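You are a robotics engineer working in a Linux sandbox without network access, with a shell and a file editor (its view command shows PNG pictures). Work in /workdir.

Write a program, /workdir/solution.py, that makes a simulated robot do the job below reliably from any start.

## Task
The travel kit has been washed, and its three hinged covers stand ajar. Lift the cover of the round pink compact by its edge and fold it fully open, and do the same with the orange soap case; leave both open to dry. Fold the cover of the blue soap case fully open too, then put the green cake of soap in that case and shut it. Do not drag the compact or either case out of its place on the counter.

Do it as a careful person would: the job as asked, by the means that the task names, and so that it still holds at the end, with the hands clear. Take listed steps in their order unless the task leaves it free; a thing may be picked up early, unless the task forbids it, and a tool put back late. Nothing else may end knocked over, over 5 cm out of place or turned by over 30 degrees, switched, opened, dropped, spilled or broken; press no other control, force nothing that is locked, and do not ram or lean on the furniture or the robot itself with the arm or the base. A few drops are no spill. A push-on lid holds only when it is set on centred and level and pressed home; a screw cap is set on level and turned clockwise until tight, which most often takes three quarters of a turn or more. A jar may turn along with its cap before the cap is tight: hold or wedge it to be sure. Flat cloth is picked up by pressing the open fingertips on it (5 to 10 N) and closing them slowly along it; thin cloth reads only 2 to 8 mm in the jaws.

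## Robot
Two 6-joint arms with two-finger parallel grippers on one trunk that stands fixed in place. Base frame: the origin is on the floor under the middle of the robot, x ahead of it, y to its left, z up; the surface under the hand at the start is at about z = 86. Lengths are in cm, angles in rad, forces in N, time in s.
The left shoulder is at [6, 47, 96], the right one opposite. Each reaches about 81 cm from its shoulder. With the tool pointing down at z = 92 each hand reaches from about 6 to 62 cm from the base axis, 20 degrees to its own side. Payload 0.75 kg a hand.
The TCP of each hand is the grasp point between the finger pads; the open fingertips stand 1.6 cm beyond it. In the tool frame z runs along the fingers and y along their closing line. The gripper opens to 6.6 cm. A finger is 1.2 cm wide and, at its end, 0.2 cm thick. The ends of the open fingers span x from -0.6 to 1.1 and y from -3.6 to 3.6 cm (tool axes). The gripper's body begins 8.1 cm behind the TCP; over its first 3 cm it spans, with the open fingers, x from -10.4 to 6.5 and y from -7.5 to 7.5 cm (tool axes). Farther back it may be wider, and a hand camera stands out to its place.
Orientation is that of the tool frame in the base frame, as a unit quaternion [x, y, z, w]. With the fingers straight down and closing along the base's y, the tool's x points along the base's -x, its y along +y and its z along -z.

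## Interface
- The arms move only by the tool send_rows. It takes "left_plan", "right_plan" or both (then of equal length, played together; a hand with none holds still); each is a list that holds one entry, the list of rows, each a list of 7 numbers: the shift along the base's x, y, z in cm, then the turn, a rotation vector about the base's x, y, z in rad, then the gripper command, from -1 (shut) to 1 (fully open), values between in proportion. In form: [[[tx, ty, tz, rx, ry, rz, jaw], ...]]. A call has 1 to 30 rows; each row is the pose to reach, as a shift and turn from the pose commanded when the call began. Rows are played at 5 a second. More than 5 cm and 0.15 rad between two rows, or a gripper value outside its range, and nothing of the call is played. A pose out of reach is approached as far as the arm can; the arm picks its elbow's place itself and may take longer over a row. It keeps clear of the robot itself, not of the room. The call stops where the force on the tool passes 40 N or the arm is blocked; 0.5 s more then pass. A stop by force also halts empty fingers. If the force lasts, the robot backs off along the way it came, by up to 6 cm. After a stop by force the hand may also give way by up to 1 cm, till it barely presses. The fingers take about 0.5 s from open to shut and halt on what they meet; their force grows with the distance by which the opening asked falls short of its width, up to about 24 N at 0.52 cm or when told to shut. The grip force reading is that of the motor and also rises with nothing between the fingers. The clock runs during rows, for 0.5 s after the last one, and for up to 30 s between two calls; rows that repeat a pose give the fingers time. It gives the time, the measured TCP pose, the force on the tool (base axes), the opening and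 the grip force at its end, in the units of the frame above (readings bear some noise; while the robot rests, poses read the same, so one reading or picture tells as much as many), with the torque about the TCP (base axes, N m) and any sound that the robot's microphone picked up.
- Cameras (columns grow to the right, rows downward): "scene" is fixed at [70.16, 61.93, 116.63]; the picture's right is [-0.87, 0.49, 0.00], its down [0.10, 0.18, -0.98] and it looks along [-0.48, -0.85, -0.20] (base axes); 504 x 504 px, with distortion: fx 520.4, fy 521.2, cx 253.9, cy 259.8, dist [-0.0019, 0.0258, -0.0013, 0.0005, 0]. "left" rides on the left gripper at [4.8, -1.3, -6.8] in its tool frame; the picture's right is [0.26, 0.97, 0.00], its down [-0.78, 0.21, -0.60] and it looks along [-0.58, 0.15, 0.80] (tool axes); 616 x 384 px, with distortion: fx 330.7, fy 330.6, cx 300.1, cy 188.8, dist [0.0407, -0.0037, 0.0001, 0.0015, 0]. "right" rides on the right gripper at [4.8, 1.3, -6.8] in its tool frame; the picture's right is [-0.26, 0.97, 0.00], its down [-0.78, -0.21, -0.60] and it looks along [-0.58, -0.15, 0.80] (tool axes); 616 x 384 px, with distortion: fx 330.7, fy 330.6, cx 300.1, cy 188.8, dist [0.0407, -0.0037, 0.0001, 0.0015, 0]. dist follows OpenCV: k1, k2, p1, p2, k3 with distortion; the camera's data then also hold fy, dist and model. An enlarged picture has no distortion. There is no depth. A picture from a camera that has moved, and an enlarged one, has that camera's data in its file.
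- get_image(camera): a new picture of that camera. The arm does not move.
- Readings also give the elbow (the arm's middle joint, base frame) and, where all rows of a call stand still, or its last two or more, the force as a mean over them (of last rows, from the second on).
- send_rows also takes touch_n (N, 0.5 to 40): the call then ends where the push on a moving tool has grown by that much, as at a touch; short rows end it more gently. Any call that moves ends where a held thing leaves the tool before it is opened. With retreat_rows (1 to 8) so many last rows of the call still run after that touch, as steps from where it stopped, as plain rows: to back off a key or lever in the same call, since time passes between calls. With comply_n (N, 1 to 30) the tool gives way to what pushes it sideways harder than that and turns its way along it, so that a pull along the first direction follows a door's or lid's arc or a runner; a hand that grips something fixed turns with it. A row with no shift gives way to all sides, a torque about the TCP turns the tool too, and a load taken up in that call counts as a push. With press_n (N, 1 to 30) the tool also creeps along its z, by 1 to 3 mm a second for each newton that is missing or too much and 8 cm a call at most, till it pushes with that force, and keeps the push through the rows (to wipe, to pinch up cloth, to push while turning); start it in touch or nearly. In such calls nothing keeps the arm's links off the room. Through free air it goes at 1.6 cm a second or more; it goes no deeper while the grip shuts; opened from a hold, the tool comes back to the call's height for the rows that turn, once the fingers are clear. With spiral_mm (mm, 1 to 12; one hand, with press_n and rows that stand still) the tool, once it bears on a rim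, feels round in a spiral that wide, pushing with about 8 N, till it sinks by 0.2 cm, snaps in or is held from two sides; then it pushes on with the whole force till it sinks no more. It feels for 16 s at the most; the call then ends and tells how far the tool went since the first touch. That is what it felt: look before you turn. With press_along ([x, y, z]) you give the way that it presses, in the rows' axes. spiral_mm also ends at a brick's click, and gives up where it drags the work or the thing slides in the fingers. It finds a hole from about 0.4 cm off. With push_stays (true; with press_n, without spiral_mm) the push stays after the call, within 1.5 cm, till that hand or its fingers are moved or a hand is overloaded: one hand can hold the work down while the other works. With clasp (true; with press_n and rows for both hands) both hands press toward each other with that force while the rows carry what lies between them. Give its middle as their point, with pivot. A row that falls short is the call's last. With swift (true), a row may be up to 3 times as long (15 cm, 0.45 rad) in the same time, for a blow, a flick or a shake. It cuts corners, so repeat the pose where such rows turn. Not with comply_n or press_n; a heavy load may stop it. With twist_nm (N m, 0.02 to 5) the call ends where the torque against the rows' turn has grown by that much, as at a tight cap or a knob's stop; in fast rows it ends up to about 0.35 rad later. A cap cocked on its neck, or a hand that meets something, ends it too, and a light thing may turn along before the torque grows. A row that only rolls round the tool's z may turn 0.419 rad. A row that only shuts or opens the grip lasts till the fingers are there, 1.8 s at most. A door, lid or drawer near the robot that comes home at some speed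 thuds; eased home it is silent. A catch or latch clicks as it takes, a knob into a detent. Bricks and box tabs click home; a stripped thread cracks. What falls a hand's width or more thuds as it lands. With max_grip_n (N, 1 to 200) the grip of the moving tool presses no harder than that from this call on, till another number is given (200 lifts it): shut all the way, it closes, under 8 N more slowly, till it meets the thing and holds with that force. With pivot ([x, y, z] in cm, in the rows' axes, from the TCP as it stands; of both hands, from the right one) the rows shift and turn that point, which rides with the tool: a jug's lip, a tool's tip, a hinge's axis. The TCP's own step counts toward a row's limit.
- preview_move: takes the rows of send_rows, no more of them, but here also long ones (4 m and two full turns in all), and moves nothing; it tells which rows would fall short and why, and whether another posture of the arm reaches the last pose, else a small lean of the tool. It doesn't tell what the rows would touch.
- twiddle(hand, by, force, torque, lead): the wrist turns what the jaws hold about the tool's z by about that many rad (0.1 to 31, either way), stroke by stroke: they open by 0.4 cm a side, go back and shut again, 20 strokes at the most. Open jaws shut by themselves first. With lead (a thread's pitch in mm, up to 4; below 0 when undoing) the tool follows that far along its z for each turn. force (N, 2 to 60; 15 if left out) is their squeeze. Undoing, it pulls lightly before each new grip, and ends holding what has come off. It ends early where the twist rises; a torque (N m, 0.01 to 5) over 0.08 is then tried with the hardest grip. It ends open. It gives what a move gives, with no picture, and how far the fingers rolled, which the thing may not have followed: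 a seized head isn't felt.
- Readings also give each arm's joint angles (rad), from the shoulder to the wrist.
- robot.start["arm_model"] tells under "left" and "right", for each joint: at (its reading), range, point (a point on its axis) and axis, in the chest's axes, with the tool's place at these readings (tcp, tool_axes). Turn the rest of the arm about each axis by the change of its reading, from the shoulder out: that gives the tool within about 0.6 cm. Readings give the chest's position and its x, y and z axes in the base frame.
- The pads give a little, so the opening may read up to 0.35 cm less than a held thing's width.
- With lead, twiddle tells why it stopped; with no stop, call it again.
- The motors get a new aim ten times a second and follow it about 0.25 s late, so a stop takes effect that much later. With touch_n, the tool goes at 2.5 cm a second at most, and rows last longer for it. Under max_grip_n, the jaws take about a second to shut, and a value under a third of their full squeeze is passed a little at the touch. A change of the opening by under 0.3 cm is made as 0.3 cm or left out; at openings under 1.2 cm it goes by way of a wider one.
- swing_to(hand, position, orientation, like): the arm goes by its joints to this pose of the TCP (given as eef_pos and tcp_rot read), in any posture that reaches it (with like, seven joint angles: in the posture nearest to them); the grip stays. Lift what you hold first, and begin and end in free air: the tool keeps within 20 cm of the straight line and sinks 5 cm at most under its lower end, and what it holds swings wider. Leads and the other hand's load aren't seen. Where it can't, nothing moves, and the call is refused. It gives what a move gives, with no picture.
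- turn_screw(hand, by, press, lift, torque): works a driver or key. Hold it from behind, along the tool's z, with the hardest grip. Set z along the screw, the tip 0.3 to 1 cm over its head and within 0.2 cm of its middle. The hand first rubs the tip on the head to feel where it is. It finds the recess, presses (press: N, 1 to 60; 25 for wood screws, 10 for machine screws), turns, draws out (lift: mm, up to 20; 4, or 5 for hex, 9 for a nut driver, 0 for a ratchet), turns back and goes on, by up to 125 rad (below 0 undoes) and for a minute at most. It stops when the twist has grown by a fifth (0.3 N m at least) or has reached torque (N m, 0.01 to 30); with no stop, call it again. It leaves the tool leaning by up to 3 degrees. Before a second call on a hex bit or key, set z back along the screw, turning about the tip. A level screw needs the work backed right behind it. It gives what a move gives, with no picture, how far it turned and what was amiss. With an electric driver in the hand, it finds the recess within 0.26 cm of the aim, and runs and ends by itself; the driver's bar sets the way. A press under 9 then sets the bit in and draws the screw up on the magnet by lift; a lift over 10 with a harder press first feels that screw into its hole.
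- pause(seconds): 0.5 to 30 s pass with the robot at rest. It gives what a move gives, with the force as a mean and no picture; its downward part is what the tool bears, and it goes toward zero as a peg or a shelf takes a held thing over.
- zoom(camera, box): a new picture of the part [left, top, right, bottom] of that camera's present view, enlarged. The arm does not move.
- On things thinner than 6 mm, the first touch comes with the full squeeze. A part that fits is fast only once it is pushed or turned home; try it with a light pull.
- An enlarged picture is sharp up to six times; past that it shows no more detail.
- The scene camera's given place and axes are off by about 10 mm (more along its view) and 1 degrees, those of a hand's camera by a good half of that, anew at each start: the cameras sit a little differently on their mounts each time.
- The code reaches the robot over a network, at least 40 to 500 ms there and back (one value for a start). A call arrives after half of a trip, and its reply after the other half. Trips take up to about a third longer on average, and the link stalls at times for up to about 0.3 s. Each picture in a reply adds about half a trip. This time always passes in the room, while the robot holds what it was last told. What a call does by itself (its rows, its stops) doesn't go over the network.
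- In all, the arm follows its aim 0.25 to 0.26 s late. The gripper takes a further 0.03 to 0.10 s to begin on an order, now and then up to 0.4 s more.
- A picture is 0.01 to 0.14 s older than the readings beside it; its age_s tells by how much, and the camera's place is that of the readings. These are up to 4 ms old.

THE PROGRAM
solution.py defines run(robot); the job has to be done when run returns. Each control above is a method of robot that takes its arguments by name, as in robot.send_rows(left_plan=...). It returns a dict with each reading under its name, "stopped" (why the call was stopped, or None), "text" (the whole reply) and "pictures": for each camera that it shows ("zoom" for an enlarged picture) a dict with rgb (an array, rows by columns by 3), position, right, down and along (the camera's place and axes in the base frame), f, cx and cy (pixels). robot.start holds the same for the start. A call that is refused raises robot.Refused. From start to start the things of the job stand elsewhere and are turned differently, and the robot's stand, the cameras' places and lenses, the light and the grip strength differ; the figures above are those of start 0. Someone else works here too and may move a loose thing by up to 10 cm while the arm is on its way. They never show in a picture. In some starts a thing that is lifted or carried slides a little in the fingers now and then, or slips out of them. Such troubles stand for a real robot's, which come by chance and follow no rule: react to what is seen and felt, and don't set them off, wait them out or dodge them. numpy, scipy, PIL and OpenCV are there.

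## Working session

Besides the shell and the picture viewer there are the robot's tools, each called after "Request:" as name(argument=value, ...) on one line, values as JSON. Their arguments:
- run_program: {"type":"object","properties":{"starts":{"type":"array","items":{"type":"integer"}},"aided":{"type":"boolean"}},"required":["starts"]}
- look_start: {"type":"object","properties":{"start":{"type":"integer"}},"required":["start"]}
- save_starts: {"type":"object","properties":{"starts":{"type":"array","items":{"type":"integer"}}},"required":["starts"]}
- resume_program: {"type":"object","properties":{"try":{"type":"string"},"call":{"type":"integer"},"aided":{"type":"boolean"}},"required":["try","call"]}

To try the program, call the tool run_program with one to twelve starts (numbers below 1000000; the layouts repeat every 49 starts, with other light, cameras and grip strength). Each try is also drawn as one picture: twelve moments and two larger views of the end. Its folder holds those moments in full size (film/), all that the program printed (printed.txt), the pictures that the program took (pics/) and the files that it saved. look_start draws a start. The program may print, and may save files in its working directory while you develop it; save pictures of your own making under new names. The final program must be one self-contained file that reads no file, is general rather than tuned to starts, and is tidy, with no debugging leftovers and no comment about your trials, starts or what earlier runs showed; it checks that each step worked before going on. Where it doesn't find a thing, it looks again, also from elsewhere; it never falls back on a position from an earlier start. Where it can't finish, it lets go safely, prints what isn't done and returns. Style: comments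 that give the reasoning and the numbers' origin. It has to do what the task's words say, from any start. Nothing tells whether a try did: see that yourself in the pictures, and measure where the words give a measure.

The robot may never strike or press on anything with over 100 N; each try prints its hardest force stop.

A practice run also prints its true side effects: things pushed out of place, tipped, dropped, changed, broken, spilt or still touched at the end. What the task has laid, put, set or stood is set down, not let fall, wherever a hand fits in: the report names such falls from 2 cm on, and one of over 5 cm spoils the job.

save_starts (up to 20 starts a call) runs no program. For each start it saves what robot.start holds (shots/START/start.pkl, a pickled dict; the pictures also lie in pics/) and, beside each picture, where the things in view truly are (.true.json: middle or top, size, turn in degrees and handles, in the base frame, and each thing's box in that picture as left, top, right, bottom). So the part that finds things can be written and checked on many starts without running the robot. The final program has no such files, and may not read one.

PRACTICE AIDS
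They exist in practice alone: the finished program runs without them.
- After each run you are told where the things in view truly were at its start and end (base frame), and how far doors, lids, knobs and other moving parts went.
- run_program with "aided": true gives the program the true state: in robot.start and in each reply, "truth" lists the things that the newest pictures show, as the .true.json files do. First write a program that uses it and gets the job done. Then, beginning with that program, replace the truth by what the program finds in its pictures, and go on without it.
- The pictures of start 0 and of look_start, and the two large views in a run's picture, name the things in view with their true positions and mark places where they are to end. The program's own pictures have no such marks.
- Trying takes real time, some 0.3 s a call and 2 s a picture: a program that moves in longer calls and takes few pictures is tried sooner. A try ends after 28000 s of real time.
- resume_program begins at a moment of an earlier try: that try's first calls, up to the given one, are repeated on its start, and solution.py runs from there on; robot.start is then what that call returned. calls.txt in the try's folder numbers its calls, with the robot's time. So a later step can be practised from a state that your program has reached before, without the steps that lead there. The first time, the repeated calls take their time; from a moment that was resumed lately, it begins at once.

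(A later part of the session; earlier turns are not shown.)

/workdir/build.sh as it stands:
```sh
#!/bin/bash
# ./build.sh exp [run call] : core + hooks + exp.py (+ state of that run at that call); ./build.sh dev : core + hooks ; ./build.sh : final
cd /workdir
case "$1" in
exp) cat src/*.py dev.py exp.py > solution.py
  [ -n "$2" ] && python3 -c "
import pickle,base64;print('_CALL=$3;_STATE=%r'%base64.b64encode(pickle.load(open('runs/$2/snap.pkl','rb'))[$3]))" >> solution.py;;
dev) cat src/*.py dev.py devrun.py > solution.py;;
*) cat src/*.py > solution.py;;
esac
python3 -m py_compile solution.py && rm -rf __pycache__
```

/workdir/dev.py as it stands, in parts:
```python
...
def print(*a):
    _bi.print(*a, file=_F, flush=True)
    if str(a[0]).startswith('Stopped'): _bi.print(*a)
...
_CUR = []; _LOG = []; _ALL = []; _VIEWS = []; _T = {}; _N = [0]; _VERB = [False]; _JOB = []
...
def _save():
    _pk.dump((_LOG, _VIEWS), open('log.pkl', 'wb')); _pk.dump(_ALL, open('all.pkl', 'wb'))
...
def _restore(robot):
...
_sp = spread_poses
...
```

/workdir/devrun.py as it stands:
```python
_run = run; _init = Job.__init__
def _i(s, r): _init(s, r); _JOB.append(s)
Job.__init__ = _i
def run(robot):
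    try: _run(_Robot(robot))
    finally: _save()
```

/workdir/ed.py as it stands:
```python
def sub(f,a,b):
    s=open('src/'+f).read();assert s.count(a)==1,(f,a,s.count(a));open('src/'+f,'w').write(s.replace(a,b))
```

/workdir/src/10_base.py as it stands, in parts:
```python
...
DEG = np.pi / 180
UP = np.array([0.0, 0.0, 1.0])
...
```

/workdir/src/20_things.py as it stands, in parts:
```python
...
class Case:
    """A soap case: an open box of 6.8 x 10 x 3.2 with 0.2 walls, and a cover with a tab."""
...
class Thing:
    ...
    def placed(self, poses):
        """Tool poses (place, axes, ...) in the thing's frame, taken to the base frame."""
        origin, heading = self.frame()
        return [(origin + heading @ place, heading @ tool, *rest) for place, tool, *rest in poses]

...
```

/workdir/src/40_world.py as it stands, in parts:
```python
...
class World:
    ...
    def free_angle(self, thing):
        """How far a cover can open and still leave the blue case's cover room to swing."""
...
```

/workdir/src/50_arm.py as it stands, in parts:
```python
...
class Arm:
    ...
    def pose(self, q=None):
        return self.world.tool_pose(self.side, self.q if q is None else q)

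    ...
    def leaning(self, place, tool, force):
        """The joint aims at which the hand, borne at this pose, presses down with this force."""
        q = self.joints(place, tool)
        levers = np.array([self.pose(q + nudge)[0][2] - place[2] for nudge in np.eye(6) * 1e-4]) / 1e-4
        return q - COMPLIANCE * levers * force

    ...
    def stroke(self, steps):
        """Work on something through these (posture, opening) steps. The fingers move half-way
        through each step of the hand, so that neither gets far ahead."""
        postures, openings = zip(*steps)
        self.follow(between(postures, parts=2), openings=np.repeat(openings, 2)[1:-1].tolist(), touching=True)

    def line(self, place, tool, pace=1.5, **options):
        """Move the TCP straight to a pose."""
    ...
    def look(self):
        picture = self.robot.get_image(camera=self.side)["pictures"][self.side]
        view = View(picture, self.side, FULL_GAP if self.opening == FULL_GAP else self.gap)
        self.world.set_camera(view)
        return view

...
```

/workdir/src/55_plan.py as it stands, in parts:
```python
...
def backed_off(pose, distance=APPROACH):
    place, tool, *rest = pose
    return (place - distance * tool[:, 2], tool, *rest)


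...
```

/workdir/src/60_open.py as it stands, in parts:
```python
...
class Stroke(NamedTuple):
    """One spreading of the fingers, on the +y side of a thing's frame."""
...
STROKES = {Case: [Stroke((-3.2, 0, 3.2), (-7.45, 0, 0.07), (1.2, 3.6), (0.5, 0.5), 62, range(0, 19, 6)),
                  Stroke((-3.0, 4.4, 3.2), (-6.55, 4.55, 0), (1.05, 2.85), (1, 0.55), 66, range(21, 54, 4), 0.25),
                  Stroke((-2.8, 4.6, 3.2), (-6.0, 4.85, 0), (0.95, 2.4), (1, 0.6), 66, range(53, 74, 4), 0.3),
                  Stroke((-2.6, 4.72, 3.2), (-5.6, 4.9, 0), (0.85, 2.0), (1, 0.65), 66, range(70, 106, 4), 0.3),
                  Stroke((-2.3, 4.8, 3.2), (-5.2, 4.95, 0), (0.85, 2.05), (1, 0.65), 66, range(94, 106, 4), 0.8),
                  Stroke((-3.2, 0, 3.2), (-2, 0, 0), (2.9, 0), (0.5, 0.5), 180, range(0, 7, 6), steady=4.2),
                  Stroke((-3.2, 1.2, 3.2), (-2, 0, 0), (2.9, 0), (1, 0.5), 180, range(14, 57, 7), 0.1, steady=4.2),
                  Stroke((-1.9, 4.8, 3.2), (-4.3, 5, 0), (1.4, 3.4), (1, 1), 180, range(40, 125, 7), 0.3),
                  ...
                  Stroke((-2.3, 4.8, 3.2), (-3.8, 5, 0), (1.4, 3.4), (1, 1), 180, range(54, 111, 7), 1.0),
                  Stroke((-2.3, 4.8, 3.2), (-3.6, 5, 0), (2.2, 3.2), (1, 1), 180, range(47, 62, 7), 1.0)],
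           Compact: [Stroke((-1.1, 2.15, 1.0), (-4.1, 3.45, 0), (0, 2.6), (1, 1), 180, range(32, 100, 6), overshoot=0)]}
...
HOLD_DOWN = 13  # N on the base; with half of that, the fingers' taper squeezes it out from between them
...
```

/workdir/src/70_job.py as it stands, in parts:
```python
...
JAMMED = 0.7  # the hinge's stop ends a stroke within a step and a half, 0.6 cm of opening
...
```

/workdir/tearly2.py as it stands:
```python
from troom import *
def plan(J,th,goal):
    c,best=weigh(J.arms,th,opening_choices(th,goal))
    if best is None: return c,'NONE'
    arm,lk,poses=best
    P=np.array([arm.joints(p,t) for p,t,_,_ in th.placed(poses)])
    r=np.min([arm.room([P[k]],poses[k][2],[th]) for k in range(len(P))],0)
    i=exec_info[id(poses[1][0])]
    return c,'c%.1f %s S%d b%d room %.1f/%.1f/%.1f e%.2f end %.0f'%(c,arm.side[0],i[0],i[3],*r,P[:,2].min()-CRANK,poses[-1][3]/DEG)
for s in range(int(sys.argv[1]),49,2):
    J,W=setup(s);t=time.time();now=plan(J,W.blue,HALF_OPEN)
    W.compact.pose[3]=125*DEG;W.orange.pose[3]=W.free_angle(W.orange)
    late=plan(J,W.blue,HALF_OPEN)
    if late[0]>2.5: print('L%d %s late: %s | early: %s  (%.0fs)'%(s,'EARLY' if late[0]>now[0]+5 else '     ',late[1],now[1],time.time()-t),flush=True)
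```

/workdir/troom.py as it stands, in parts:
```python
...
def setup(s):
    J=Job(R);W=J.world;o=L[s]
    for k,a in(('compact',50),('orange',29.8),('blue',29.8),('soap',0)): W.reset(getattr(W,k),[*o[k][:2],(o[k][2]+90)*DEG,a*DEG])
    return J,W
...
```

```bash
cd /workdir; cat > exp.py <<'EOF'
def run(robot):
    try:
        J = _restore(robot); W = J.world; arm = J.arms[0]; _CUR[:] = [W.orange]
        P = _sp(Case, STROKES[Case][6]._replace(lifted=(-2, 0, 0)), 1, 1, 14 * DEG)[5:]
        poses = W.orange.placed([backed_off(P[0]), *P]); sunk = 0.15
        steps = [(arm.leaning(place - sunk * UP, tool, HOLD_DOWN), opening) for place, tool, opening, _ in poses[1:]]
        arm.look()
        for a, b in ((0, 2), (2, 3), (3, 4), (4, 5)):
            arm.stroke(steps[a:b + 1]); arm.look()
    except (GiveUp, Blocked) as e: print('Stopped', e)
    finally: _save()
EOF
./build.sh exp x427 76 && echo built
```

```text
built
```

Request:
resume_program(try="064_start427", call=76, aided=true)

```text
start 427: the program ran to its end; ended at 202 s after 9 calls; force stops 0; side effects: soap case is still touched; picture: runs/072_start427/film.png
truly, at the start (base frame, cm): compact lid middle [34.3, -25.0, 90.0], turned to 50.0 degrees (shut 0.0, open 125.0); soap case lid middle [41.3, -3.8, 91.5], turned to 29.8 degrees (shut 0.0, open 130.0); soap case lid middle [23.5, 8.0, 91.5], turned to 29.9 degrees (shut 0.0, open 130.0); cake of soap middle [31.3, -15.2, 87.3], turned -82.0 degrees; soap case middle [40.8, -3.3, 87.6], turned -136.0 degrees; soap case middle [22.8, 8.0, 87.6], turned -90.0 degrees; powder compact middle [32.8, -25.0, 86.5], turned -90.0 degrees; press stud middle [51.6, 16.5, 86.7], turned -96.0 degrees; press stud middle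 [51.5, 19.2, 86.7], turned -100.0 degrees; press stud middle [51.8, 21.8, 86.7], turned -88.0 degrees; press stud middle [54.1, 16.6, 86.7], turned -91.0 degrees; stud tray middle [53.9, 18.0, 86.7], turned -90.0 degrees; press stud middle [54.1, 19.4, 86.7], turned -100.0 degrees; press stud middle [54.2, 21.9, 86.7], turned -99.0 degrees; tailor chalk middle [49.9, 30.9, 86.3], turned 20.0 degrees; dosing cup middle [52.7, -34.0, 89.0], turned 0.0 degrees
truly, at the end (base frame, cm): compact lid middle [38.6, -25.1, 89.8], turned to 125.0 degrees (shut 0.0, open 125.0); soap case lid middle [41.3, -3.8, 91.5], turned to 29.8 degrees (shut 0.0, open 130.0); soap case lid middle [27.9, 7.9, 92.2], turned to 130.0 degrees (shut 0.0, open 130.0); cake of soap middle [31.3, -15.2, 87.3], turned -82.0 degrees; soap case middle [40.8, -3.3, 87.6], turned -136.0 degrees; soap case middle [22.3, 7.9, 87.8], turned -90.0 degrees; measuring jug middle [42.7, -50.0, 93.2], turned -60.0 degrees; press stud middle [51.6, 16.5, 86.7], turned -96.0 degrees; press stud middle [51.5, 19.2, 86.7], turned -100.0 degrees; press stud middle [51.8, 21.8, 86.7], turned -88.0 degrees; press stud middle [54.1, 16.6, 86.7], turned -91.0 degrees; stud tray middle [53.9, 18.0, 86.7], turned -90.0 degrees; press stud middle [54.1, 19.4, 86.7], turned -100.0 degrees; press stud middle [54.2, 21.9, 86.7], turned -99.0 degrees; powder compact middle [32.9, -25.0, 86.5], turned -92.0 degrees; tailor chalk middle [49.9, 30.9, 86.3], turned 20.0 degrees
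truly, parts that move: compact lid turns from 0 (shut) to 125 (open) degrees: 50 at the start, 50 to 125 on the way, 125 at the end; soap case lid turns from 0 (shut) to 130 (open) degrees: 29.8 at the start, 29.8 to 29.8 on the way, 29.8 at the end; soap case lid turns from 0 (shut) to 130 (open) degrees: 29.9 at the start, 29.9 to 29.9 on the way, 29.9 at the end; soap case lid turns from 0 (shut) to 130 (open) degrees: 69.7 at the start, 69.7 to 69.7 on the way, 69.7 at the end; soap case lid turns from 0 (shut) to 130 (open) degrees: 80.5 at the start, 80.5 to 80.5 on the way, 80.5 at the end; soap case lid turns from 0 (shut) to 130 (open) degrees: 102.1 at the start, 102.1 to 102.1 on the way, 102.1 at the end; soap case lid turns from 0 (shut) to 130 (open) degrees: 102.1 at the start, 102.1 to 102.1 on the way, 102.1 at the end; soap case lid turns from 0 (shut) to 130 (open) degrees: 128.9 at the start, 128.9 to 128.9 on the way, 128.9 at the end
```

```bash
cd /workdir; cat runs/072_start427/dev.log; ls runs/072_start427/pics; cat mont.py
```

```text
#78 e[ 0 -1  5] gap 3.5/3.5 F[-2 -2 -4] g0 22.3 7.9 88 -90 9 80.5 |
#80 e[ 0 -1  5] gap 3.8/3.9 F[-2 -3 -4] g0 22.4 7.9 87.9 -90 7 102.1 |
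#82 e[-1 -2  5] gap 4.2/4.3 F[-1  2 -5] g0 22.3 8 87.9 -90 8 128.9 |
#84 e[ 0 -1  5] gap 4.6/4.6 F[-2  0 -3] g0 22.3 7.9 87.8 -90 5 130 |
101_left.json
101_left.png
103_left.json
103_left.png
105_left.json
105_left.png
107_left.json
107_left.png
110_left.json
110_left.png
import sys,cv2,numpy as np
def mont(files,cols,scale=1.0,out='v/m.png',labels=None):
    ims=[cv2.imread(f) if isinstance(f,str) else f for f in files]
    ims=[cv2.resize(i,None,fx=scale,fy=scale,interpolation=cv2.INTER_AREA if scale<1 else cv2.INTER_CUBIC) for i in ims]
    h=max(i.shape[0] for i in ims);w=max(i.shape[1] for i in ims)
    rows=(len(ims)+cols-1)//cols
    M=np.zeros((rows*h,cols*w,3),np.uint8)
    for k,i in enumerate(ims):
        r,c=divmod(k,cols);M[r*h:r*h+i.shape[0],c*w:c*w+i.shape[1]]=i
        if labels: cv2.putText(M,str(labels[k]),(c*w+3,r*h+14),0,0.5,(0,0,255),2)
    cv2.imwrite(out,M)
if __name__=='__main__':
    mont(sys.argv[4:],int(sys.argv[2]),float(sys.argv[3]),sys.argv[1])
```

```bash
cd /workdir; python3 mont.py v/m.png 2 1.0 runs/072_start427/pics/{101,103,105,107}_left.png
```

```text
(no output)
```

View /workdir/v/m.png

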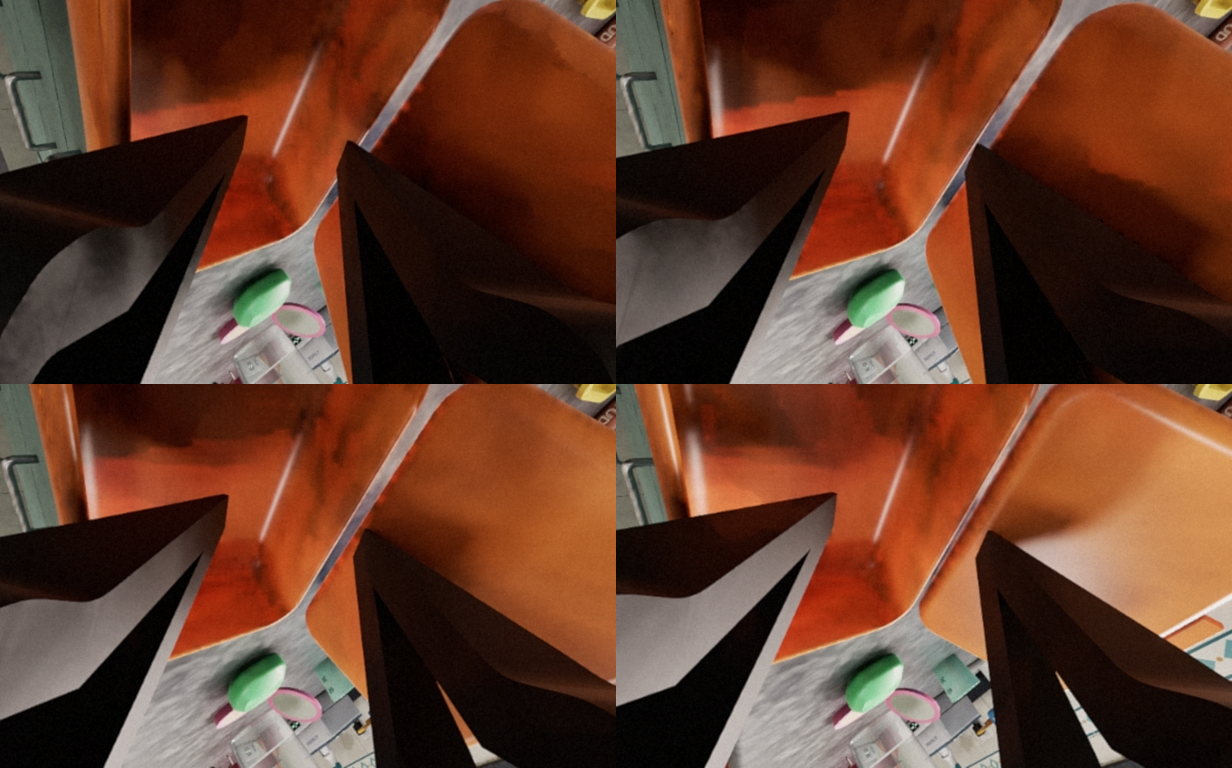

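```bash
cd /workdir
cat > tr25.py <<'EOF'
from troom import *
import troom
from tearly2x import plan
def variant(r,steady):
    for k in (5,6): STROKES[Case][k]=STROKES[Case][k]._replace(lifted=(-r,0,0),steady=steady)
for s in range(int(sys.argv[1]),49,int(sys.argv[2])):
    J,W=setup(s);W.compact.pose[3]=125*DEG;out=[]
    for th in (W.orange,W.blue):
        goal=th.shape.full_open if th is W.blue else W.free_angle(th)
        th.pose[3]=63*DEG;res=[]
        for v in ((2,4.2),(2.5,4.2)):
            variant(*v);res.append(plan(J,th,goal)[1])
        th.pose[3]=goal
        if ' S5' in res[0] or ' S6' in res[0] or res[0]!=res[1]: print('L%d %s'%(s,th.name[4]),' => '.join(res),flush=True)
EOF
sed -n 1,9p tearly2.py > tearly2x.py; nproc; (python3 tr25.py 0 2 > /tmp/a0 & python3 tr25.py 1 2 > /tmp/a1; wait); sort -V /tmp/a0 /tmp/a1
```

```text
2
L0 b c0.6 r S6 b42 room 4.7/7.4/3.5 e0.77 end 144 => c0.7 r S6 b42 room 4.8/7.3/3.2 e0.77 end 142
L0 o c0.1 l S5 b0 room 11.7/10.0/2.8 e1.39 end 145 => c0.0 l S5 b6 room 10.2/8.7/2.8 e1.29 end 142
L1 o c0.1 l S5 b0 room 12.3/15.8/2.8 e1.60 end 145 => c0.1 l S5 b6 room 11.7/16.9/2.8 e1.53 end 142
L2 o c0.1 l S5 b6 room 9.2/16.9/2.8 e2.01 end 145 => c0.1 l S5 b6 room 9.1/16.9/2.8 e2.02 end 142
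L3 o c0.1 l S5 b0 room 9.0/13.2/2.8 e1.75 end 145 => c0.1 l S5 b6 room 7.7/11.2/2.8 e1.67 end 142
L4 b c0.1 r S5 b0 room 2.9/9.3/2.8 e1.26 end 145 => c0.1 r S5 b6 room 3.0/10.4/2.8 e1.37 end 142
L4 o c0.1 l S5 b6 room 11.5/8.0/2.8 e1.24 end 145 => c0.1 l S5 b6 room 11.6/6.9/2.8 e1.24 end 142
L5 b c0.2 l S5 b6 room 4.9/14.7/2.8 e0.87 end 145 => c0.2 l S5 b6 room 4.9/14.4/2.8 e0.87 end 142
L5 o c0.1 l S5 b6 room 6.4/13.7/2.8 e1.76 end 145 => c0.1 l S5 b6 room 6.2/13.0/2.8 e1.76 end 142
L6 o c0.1 l S5 b6 room 6.8/14.7/2.8 e1.16 end 145 => c0.1 l S5 b6 room 6.6/14.8/2.8 e1.17 end 142
L7 o c0.1 l S5 b6 room 14.9/16.9/2.8 e1.62 end 145 => c0.1 l S5 b6 room 14.9/16.5/2.8 e1.63 end 142
L8 o c0.1 l S5 b6 room 8.0/12.5/2.8 e1.69 end 145 => c0.1 l S5 b6 room 8.0/11.7/2.8 e1.70 end 142
L9 o c0.1 l S5 b0 room 5.2/3.8/2.8 e1.78 end 145 => c0.0 l S5 b0 room 5.1/3.1/2.9 e1.78 end 142
L10 o c0.1 l S5 b6 room 16.1/14.5/2.8 e1.12 end 145 => c0.1 l S5 b6 room 16.1/13.4/2.8 e1.12 end 142
L11 b c1.1 r S6 b56 room 1.4/14.1/2.6 e1.06 end 143 => c1.3 r S11 b47 room 4.0/9.3/3.7 e0.80 end 149
L11 o c0.0 l S5 b0 room 3.4/6.6/3.3 e1.56 end 101 => c0.0 l S5 b6 room 3.5/5.2/3.1 e1.50 end 96
L12 o c0.1 l S5 b0 room 9.6/15.8/2.8 e1.63 end 145 => c0.1 l S5 b6 room 8.3/15.2/2.8 e1.55 end 142
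L13 o c0.1 l S5 b0 room 7.2/12.9/2.8 e1.74 end 145 => c0.1 l S5 b6 room 5.8/11.0/2.8 e1.66 end 142
L14 o c0.1 l S5 b0 room 16.2/3.5/2.8 e1.78 end 145 => c0.1 l S5 b6 room 17.7/2.8/2.8 e1.88 end 142
L15 o c0.1 l S5 b6 room 9.7/16.9/2.8 e2.04 end 145 => c0.1 l S5 b6 room 9.8/16.9/2.8 e2.05 end 142
L16 o c0.1 l S5 b0 room 10.4/4.6/2.8 e1.76 end 145 => c0.0 l S5 b0 room 10.4/4.1/2.9 e1.76 end 142
L17 o c0.1 l S5 b6 room 6.1/16.9/2.8 e1.90 end 145 => c0.1 l S5 b6 room 5.9/16.6/2.8 e1.91 end 142
L18 o c0.1 l S5 b6 room 15.2/16.9/2.8 e1.92 end 145 => c0.1 l S5 b6 room 15.2/16.9/2.8 e1.93 end 142
L19 b c0.3 l S6 b35 room 3.3/15.2/3.4 e0.97 end 144 => c0.2 l S6 b35 room 3.4/15.0/3.2 e0.95 end 141
L19 o c0.1 l S5 b6 room 8.9/13.3/2.8 e1.73 end 145 => c0.1 l S5 b6 room 8.8/12.6/2.8 e1.74 end 142
L20 o c0.1 l S5 b0 room 13.9/15.7/2.8 e1.48 end 145 => c0.1 l S5 b6 room 12.8/14.1/2.8 e1.40 end 142
L21 b c4.2 l S6 b28 room 1.0/4.9/3.2 e0.66 end 144 => c4.8 l S6 b28 room 1.1/4.5/3.3 e0.62 end 141
L21 o c0.1 l S5 b6 room 7.1/13.6/2.8 e1.68 end 145 => c0.1 l S5 b6 room 6.9/12.9/2.8 e1.69 end 142
L22 o c0.1 l S5 b6 room 14.9/16.9/2.8 e2.05 end 145 => c0.1 l S5 b6 room 15.0/16.9/2.8 e2.06 end 142
L23 b c0.2 l S6 b28 room 3.6/14.7/3.2 e1.16 end 144 => c0.2 r S5 b0 room 6.0/16.3/2.9 e0.86 end 142
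L23 o c0.1 l S5 b0 room 7.8/12.8/2.8 e1.73 end 145 => c0.1 l S5 b6 room 7.3/10.9/2.8 e1.65 end 142
L24 o c0.1 l S5 b0 room 11.7/11.8/2.8 e1.86 end 145 => c0.1 l S5 b6 room 11.0/9.7/2.8 e1.78 end 142
L25 o c0.1 l S5 b6 room 11.0/13.4/2.8 e1.74 end 145 => c0.1 l S5 b6 room 11.0/12.7/2.8 e1.75 end 142
L26 o c0.1 l S5 b6 room 15.9/15.9/2.8 e1.62 end 145 => c0.1 l S5 b6 room 15.8/15.1/2.8 e1.63 end 142
L27 b c0.2 l S6 b28 room 3.3/14.1/3.2 e0.99 end 144 => c0.2 l S6 b28 room 3.1/13.5/3.3 e0.94 end 141
L27 o c0.1 l S5 b6 room 6.4/16.9/2.8 e2.04 end 145 => c0.1 l S5 b6 room 6.5/16.9/2.8 e2.05 end 142
L28 o c0.1 l S5 b6 room 9.3/16.8/2.8 e1.59 end 145 => c0.1 l S5 b6 room 9.4/15.9/2.8 e1.60 end 142
L29 b c15.3 r S6 b28 room 0.9/14.2/3.3 e0.33 end 144 => c12.8 r S6 b28 room 1.0/14.1/3.4 e0.36 end 141
L29 o c0.0 l S5 b6 room 5.4/13.6/3.3 e1.57 end 101 => c0.0 l S5 b6 room 5.5/12.7/3.1 e1.61 end 96
L30 o c0.1 l S6 b14 room 8.2/2.9/3.0 e1.74 end 144 => c0.2 l S6 b21 room 8.2/2.6/3.1 e1.84 end 142
L31 b c0.2 l S6 b56 room 3.8/12.7/2.6 e1.01 end 143 => c0.3 l S6 b56 room 3.6/12.7/2.6 e0.99 end 141
L31 o c0.1 l S5 b6 room 9.3/16.9/2.8 e2.02 end 145 => c0.1 l S5 b6 room 9.3/16.9/2.8 e2.03 end 142
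L32 o c0.1 l S5 b6 room 4.4/16.7/2.8 e1.88 end 145 => c0.1 l S5 b6 room 4.4/16.1/2.8 e1.89 end 142
L33 o c0.1 l S5 b0 room 14.0/14.8/2.8 e1.51 end 145 => c0.1 l S5 b6 room 12.8/13.1/2.8 e1.43 end 142
L34 o c0.1 l S5 b6 room 13.0/16.9/2.8 e2.01 end 145 => c0.1 l S5 b6 room 12.8/16.9/2.8 e2.02 end 142
L35 b c0.3 l S6 b56 room 2.5/10.2/2.6 e0.89 end 143 => c0.3 l S6 b56 room 2.6/9.3/2.6 e0.90 end 141
L35 o c0.2 l S6 b28 room 13.6/3.1/3.2 e1.93 end 144 => c0.4 l S6 b35 room 13.5/7.0/3.2 e2.01 end 141
L36 o c0.1 l S5 b0 room 10.5/9.1/2.8 e1.46 end 145 => c0.0 l S5 b6 room 10.0/7.6/2.8 e1.36 end 142
L37 b c0.2 r S6 b42 room 3.3/12.9/3.5 e1.22 end 144 => c0.1 r S6 b42 room 3.0/11.6/3.2 e1.20 end 142
L37 o c0.1 l S5 b6 room 10.4/2.7/2.8 e1.88 end 145 => c0.2 l S6 b14 room 10.2/3.1/3.0 e1.93 end 142
L38 o c0.1 l S5 b6 room 12.4/13.9/2.8 e1.76 end 145 => c0.1 l S5 b6 room 12.5/13.2/2.8 e1.77 end 142
L39 o c0.1 l S5 b0 room 15.4/5.9/2.8 e1.73 end 145 => c0.0 l S5 b0 room 15.3/5.3/2.9 e1.73 end 142
L40 o c0.1 l S5 b6 room 13.4/15.6/2.8 e1.63 end 145 => c0.1 l S5 b6 room 13.4/14.8/2.8 e1.64 end 142
L41 o c0.1 l S5 b0 room 13.3/8.0/2.8 e1.68 end 145 => c0.0 l S5 b6 room 12.1/6.1/2.8 e1.60 end 142
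L42 b c13.4 l S6 b28 room 0.6/7.8/3.2 e0.45 end 144 => c17.1 l S6 b28 room 0.4/7.7/3.3 e0.45 end 141
L42 o c0.1 l S5 b0 room 9.9/9.3/2.8 e1.48 end 145 => c0.0 l S5 b6 room 9.0/7.8/2.8 e1.39 end 142
L43 o c0.1 l S5 b6 room 8.3/16.9/2.8 e1.89 end 145 => c0.1 l S5 b6 room 8.4/16.4/2.8 e1.90 end 142
L44 b c0.3 l S6 b28 room 3.2/9.0/3.2 e0.83 end 144 => c0.3 l S6 b28 room 3.0/9.1/3.4 e0.84 end 141
L44 o c0.1 l S5 b0 room 10.6/4.5/2.8 e1.76 end 145 => c0.0 l S5 b0 room 10.6/4.0/2.9 e1.76 end 142
L45 b c1.5 r S6 b49 room 1.3/1.4/3.2 e0.89 end 144 => c2.1 r S6 b49 room 1.4/1.2/3.1 e0.90 end 142
L45 o c0.1 l S5 b0 room 17.7/14.2/2.8 e1.28 end 145 => c0.0 l S5 b0 room 17.6/13.1/2.9 e1.28 end 142
L46 o c0.1 l S5 b6 room 6.1/16.7/2.8 e1.88 end 145 => c0.1 l S5 b6 room 6.0/16.1/2.8 e1.89 end 142
L47 o c0.1 l S5 b6 room 8.7/16.9/2.8 e1.64 end 145 => c0.1 l S5 b6 room 8.7/16.9/2.8 e1.65 end 142
L48 o c0.1 l S5 b6 room 11.6/16.9/2.8 e1.71 end 145 => c0.1 l S5 b6 room 11.4/16.9/2.8 e1.72 end 142
```

```bash
cd /workdir; diff src_bak_1231a/70_job.py src/70_job.py; diff src_bak_1231a/50_arm.py src/50_arm.py; diff src_bak_1231a/30_vision.py src/30_vision.py; diff src_bak_1231a/40_world.py src/40_world.py; cat ed.py
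```

```text
7a8
> JAMMED = 0.7  # the hinge's stop ends a stroke within a step and a half, 0.6 cm of opening
107,108c108
<         # The fingers step half-way through each step of the hand. Joints stick and jump in a
<         # pause, so only the last steps go singly, to feel for the hinge's stop.
---
>         # Joints stick and jump in a pause, so only the last steps go singly, to feel for the hinge's stop.
110,112c110
<         path = between([q for q, _ in steps], parts=2)
<         openings = np.repeat([opening for _, opening in steps], 2)[1:-1].tolist()
<         done = 0
---
>         done, away = 0, poses[-1]
114,116c112,114
<             arm.follow(path[done:2 * step], openings=openings[done:2 * step], touching=True)
<             done, (place, tool, opening, _) = 2 * step, poses[step + 1]
<             if arm.gap < opening - 0.25:
---
>             arm.stroke(steps[done:step + 1])
>             done = step
>             if arm.gap < steps[done][1] - 0.25:
117a116,120
>         # Fingers that stall well before the stop have caught on the base. If they just shut, the
>         # base might come along; so they go back through the stroke, still holding it down.
>         if arm.gap < steps[done][1] - JAMMED:
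>             arm.stroke([(q, min(opening, arm.gap)) for q, opening in steps[done::-1]])
>             done, away = 0, poses[0]
119c122,123
<         arm.follow([arm.joints(place + (0.1 - sunk) * UP, tool)], openings=[arm.gap - 0.4], touching=True)
---
>         place, tool, _, _ = poses[done + 1]
>         arm.follow([arm.joints(place + (0.1 - sunk) * UP, tool)], openings=[max(arm.gap - 0.4, 0)], touching=True)
121,122c125
<         place, tool, _, _ = poses[-1]
<         arm.line(place + 0.1 * UP, tool)
---
>         arm.line(away[0] + 0.1 * UP, away[1])
144a148
>         thing.least_open = min(thing.least_open, goal)
332,334c336,339
<         """Do a step. It goes by what it sees, so it can be begun again if a move on the way is blocked."""
<         for _ in range(2):
<             with suppress(Blocked):
---
>         """Do a step. It goes by what it sees, so it can be begun again if a move on the way is blocked.
>         If it finds no way on, something may have been misjudged: all is looked at again from elsewhere."""
>         for swing in (0.5, -0.5):
>             try:
336c341,346
<             self.rest()
---
>             except Blocked:
>                 self.rest()
>             except GiveUp:
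>                 views = self.overview(38, swing)
>                 for thing in self.world.things:
>                     self.world.find(views, thing)
127a128,133
>     def stroke(self, steps):
>         """Work on something through these (posture, opening) steps. The fingers move half-way
>         through each step of the hand, so that neither gets far ahead."""
>         postures, openings = zip(*steps)
>         self.follow(between(postures, parts=2), openings=np.repeat(openings, 2)[1:-1].tolist(), touching=True)
> 
69c69,70
<         self.glare = ((picture["rgb"].max(2) > 245) & (self.saturation < 0.1)).astype(np.float32)
---
>         self.clipped = picture["rgb"].max(2) > 245
>         self.glare = (self.clipped & (self.saturation < 0.1)).astype(np.float32)
76c77,78
<             off = np.abs((self.hue - colour.hue + 180) % 360 - 180)
---
>             drift = self.clipped * np.float32(colour.drift / 2)
>             off = np.abs((self.hue - colour.hue - drift + 180) % 360 - 180) - np.abs(drift)
155c155
<         if fit.change @ scaled > 30 or not thing.shape.least_open - 8 * DEG < pose[3] < thing.shape.full_open + 8 * DEG:
---
>         if fit.change @ scaled > 30 or not thing.least_open - 8 * DEG < pose[3] < thing.shape.full_open + 8 * DEG:
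161c161
<         angles = np.arange(thing.shape.least_open, thing.shape.full_open + 0.1, 16 * DEG)
---
>         angles = np.arange(thing.least_open, thing.shape.full_open + 0.1, 16 * DEG)
def sub(f,a,b):
    s=open('src/'+f).read();assert s.count(a)==1,(f,a,s.count(a));open('src/'+f,'w').write(s.replace(a,b))
```

```bash
cd /workdir; python3 - <<'EOF'
from ed import sub
sub('70_job.py',"JAMMED = 0.7  # the hinge's stop ends a stroke within a step and a half, 0.6 cm of opening\n","")
sub('70_job.py',"        done, away = 0, poses[-1]\n","        done = 0\n")
sub('70_job.py','''        # Fingers that stall well before the stop have caught on the base. If they just shut, the
        # base might come along; so they go back through the stroke, still holding it down.
        if arm.gap < steps[done][1] - JAMMED:
            arm.stroke([(q, min(opening, arm.gap)) for q, opening in steps[done::-1]])
            done, away = 0, poses[0]
''','')
sub('70_job.py',"        arm.line(away[0] + 0.1 * UP, away[1])\n","        place, tool, _, _ = poses[-1]\n        arm.line(place + 0.1 * UP, tool)\n")
sub('60_open.py',"Stroke((-3.2, 0, 3.2), (-2, 0, 0), (2.9, 0)","Stroke((-3.2, 0, 3.2), (-2.5, 0, 0), (2.9, 0)")
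sub('60_open.py',"Stroke((-3.2, 1.2, 3.2), (-2, 0, 0), (2.9, 0)","Stroke((-3.2, 1.2, 3.2), (-2.5, 0, 0), (2.9, 0)")
EOF
sed -n 94,122p src/70_job.py
cat > tr26.py <<'EOF'
from troom import *
from tearly2x import plan
for s in (21,29,42,45,11,33,47,48,28,20,43):
    J,W=setup(s);W.compact.pose[3]=125*DEG;W.orange.pose[3]=W.free_angle(W.orange)
    for a in (58,63,68):
        W.blue.pose[3]=a*DEG
        print('L%d %d'%(s,a),plan(J,W.blue,Case.full_open)[1],flush=True)
EOF
python3 tr26.py
```

```text
    def spread(self, arm, poses):
        """Put the fingers in under a cover and spread them."""
        place, tool, _, _ = poses[1]
        arm.line(place - 1.5 * tool[:, 2] + 0.15 * UP, tool)
        arm.settle()
        arm.line(place + 0.15 * UP, tool, pace=0.7)
        sunk = 0.2  # what finger and rim give under the load; the readings correct it
        for _ in range(2):
            arm.follow([arm.leaning(place - sunk * UP, tool, HOLD_DOWN)], pace=1.5, touching=True)
            sunk = place[2] - arm.pose()[0][2]
        if sunk > 0.9:
            raise Blocked("the lower finger does not meet the base")
        # Joints stick and jump in a pause, so only the last steps go singly, to feel for the hinge's stop.
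        steps = [(arm.leaning(place - sunk * UP, tool, HOLD_DOWN), opening) for place, tool, opening, _ in poses[1:-1]]
        done = 0
        for step in range(max(len(steps) - 3, 1), len(steps)):
            arm.stroke(steps[done:step + 1])
            done = step
            if arm.gap < steps[done][1] - 0.25:
                break
        # The lower finger lets go of the base before the fingers shut, or it would drag it along.
        place, tool, _, _ = poses[done + 1]
        arm.follow([arm.joints(place + (0.1 - sunk) * UP, tool)], openings=[max(arm.gap - 0.4, 0)], touching=True)
        arm.set_opening(0)
        place, tool, _, _ = poses[-1]
        arm.line(place + 0.1 * UP, tool)

    def push(self, arm, poses):
L21 58 c5.2 l S6 b28 room 1.1/4.2/3.1 e0.60 end 141
L21 63 c4.8 l S6 b28 room 1.1/4.5/3.3 e0.62 end 141
L21 68 c4.5 l S6 b28 room 1.1/4.7/3.3 e0.64 end 141
L29 58 c12.8 r S6 b28 room 1.0/14.1/3.2 e0.36 end 141
L29 63 c12.8 r S6 b28 room 1.0/14.1/3.4 e0.36 end 141
L29 68 c12.8 r S6 b28 room 1.0/14.1/3.4 e0.36 end 141
L42 58 c18.3 l S6 b28 room 0.4/7.7/3.1 e0.45 end 141
L42 63 c17.1 l S6 b28 room 0.4/7.7/3.3 e0.45 end 141
L42 68 c17.1 l S6 b28 room 0.4/7.7/3.3 e0.45 end 141
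L45 58 c2.2 r S6 b49 room 1.4/1.2/2.9 e0.90 end 142
L45 63 c2.1 r S6 b49 room 1.4/1.2/3.1 e0.90 end 142
L45 68 c2.1 r S6 b49 room 1.4/1.2/3.3 e0.90 end 142
L11 58 c1.4 r S11 b47 room 4.0/9.3/3.7 e0.80 end 149
L11 63 c1.3 r S11 b47 room 4.0/9.3/3.7 e0.80 end 149
L11 68 c1.3 r S11 b47 room 4.1/9.5/3.6 e0.82 end 149
L33 58 c27.7 r S7 b47 room 0.2/2.7/3.9 e0.40 end 146
L33 63 c25.7 r S7 b47 room 0.3/2.6/4.0 e0.35 end 146
L33 68 c24.8 r S10 b54 room 0.0/3.5/4.0 e0.72 end 150
L47 58 c3.8 l S9 b89 room 0.9/14.6/1.9 e1.22 end 140
L47 63 c3.5 l S9 b89 room 0.9/14.6/1.9 e1.22 end 140
L47 68 c3.4 l S9 b89 room 0.9/14.6/1.9 e1.22 end 140
L48 58 c14.5 r S9 b110 room 0.6/5.4/1.5 e0.52 end 140
L48 63 c14.2 r S9 b110 room 0.6/5.4/1.5 e0.52 end 140
L48 68 c14.1 r S9 b110 room 0.6/5.4/1.5 e0.52 end 140
L28 58 c14.2 r S10 b103 room 0.6/3.7/3.1 e0.49 end 140
L28 63 c14.5 r S10 b103 room 0.6/3.7/3.1 e0.49 end 140
L28 68 c14.7 r S10 b103 room 0.6/3.7/3.1 e0.49 end 140
L20 58 c3.6 l S11 b61 room 1.4/9.6/3.8 e0.74 end 148
L20 63 c2.6 l S11 b61 room 1.4/9.6/3.8 e0.74 end 148
L20 68 c2.3 l S11 b61 room 1.6/9.3/3.8 e0.75 end 148
L43 58 c3.1 l S9 b117 room 3.9/2.6/1.0 e0.75 end 140
L43 63 c3.2 l S9 b110 room 3.9/2.3/1.5 e0.69 end 140
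L43 68 c3.0 l S9 b110 room 3.9/2.3/1.5 e0.69 end 140
```

```bash
cd /workdir; python3 - <<'EOF'
from ed import sub
sub('60_open.py',"range(47, 62, 7), 1.0)],","range(47, 62, 7), 1.0),\n                  Stroke((-3.2, 1.2, 3.2), (-2, 0, 0), (2.9, 0), (1, 0.5), 180, range(28, 57, 7), 2.0, steady=4.2)],")
EOF
python3 tr26.py | grep 63; ./build.sh dev && echo ok
```

```text
L21 63 c4.8 l S6 b28 room 1.1/4.5/3.3 e0.62 end 141
L29 63 c12.8 r S6 b28 room 1.0/14.1/3.4 e0.36 end 141
L42 63 c15.3 l S12 b28 room 0.6/7.8/3.2 e0.45 end 144
L45 63 c2.1 r S6 b49 room 1.4/1.2/3.1 e0.90 end 142
L11 63 c1.3 r S11 b47 room 4.0/9.3/3.7 e0.80 end 149
L33 63 c25.7 r S7 b47 room 0.3/2.6/4.0 e0.35 end 146
L47 63 c3.5 l S9 b89 room 0.9/14.6/1.9 e1.22 end 140
L48 63 c14.2 r S9 b110 room 0.6/5.4/1.5 e0.52 end 140
L28 63 c14.5 r S10 b103 room 0.6/3.7/3.1 e0.49 end 140
L20 63 c2.6 l S11 b61 room 1.4/9.6/3.8 e0.74 end 148
L43 63 c3.2 l S9 b110 room 3.9/2.3/1.5 e0.69 end 140
ok
```

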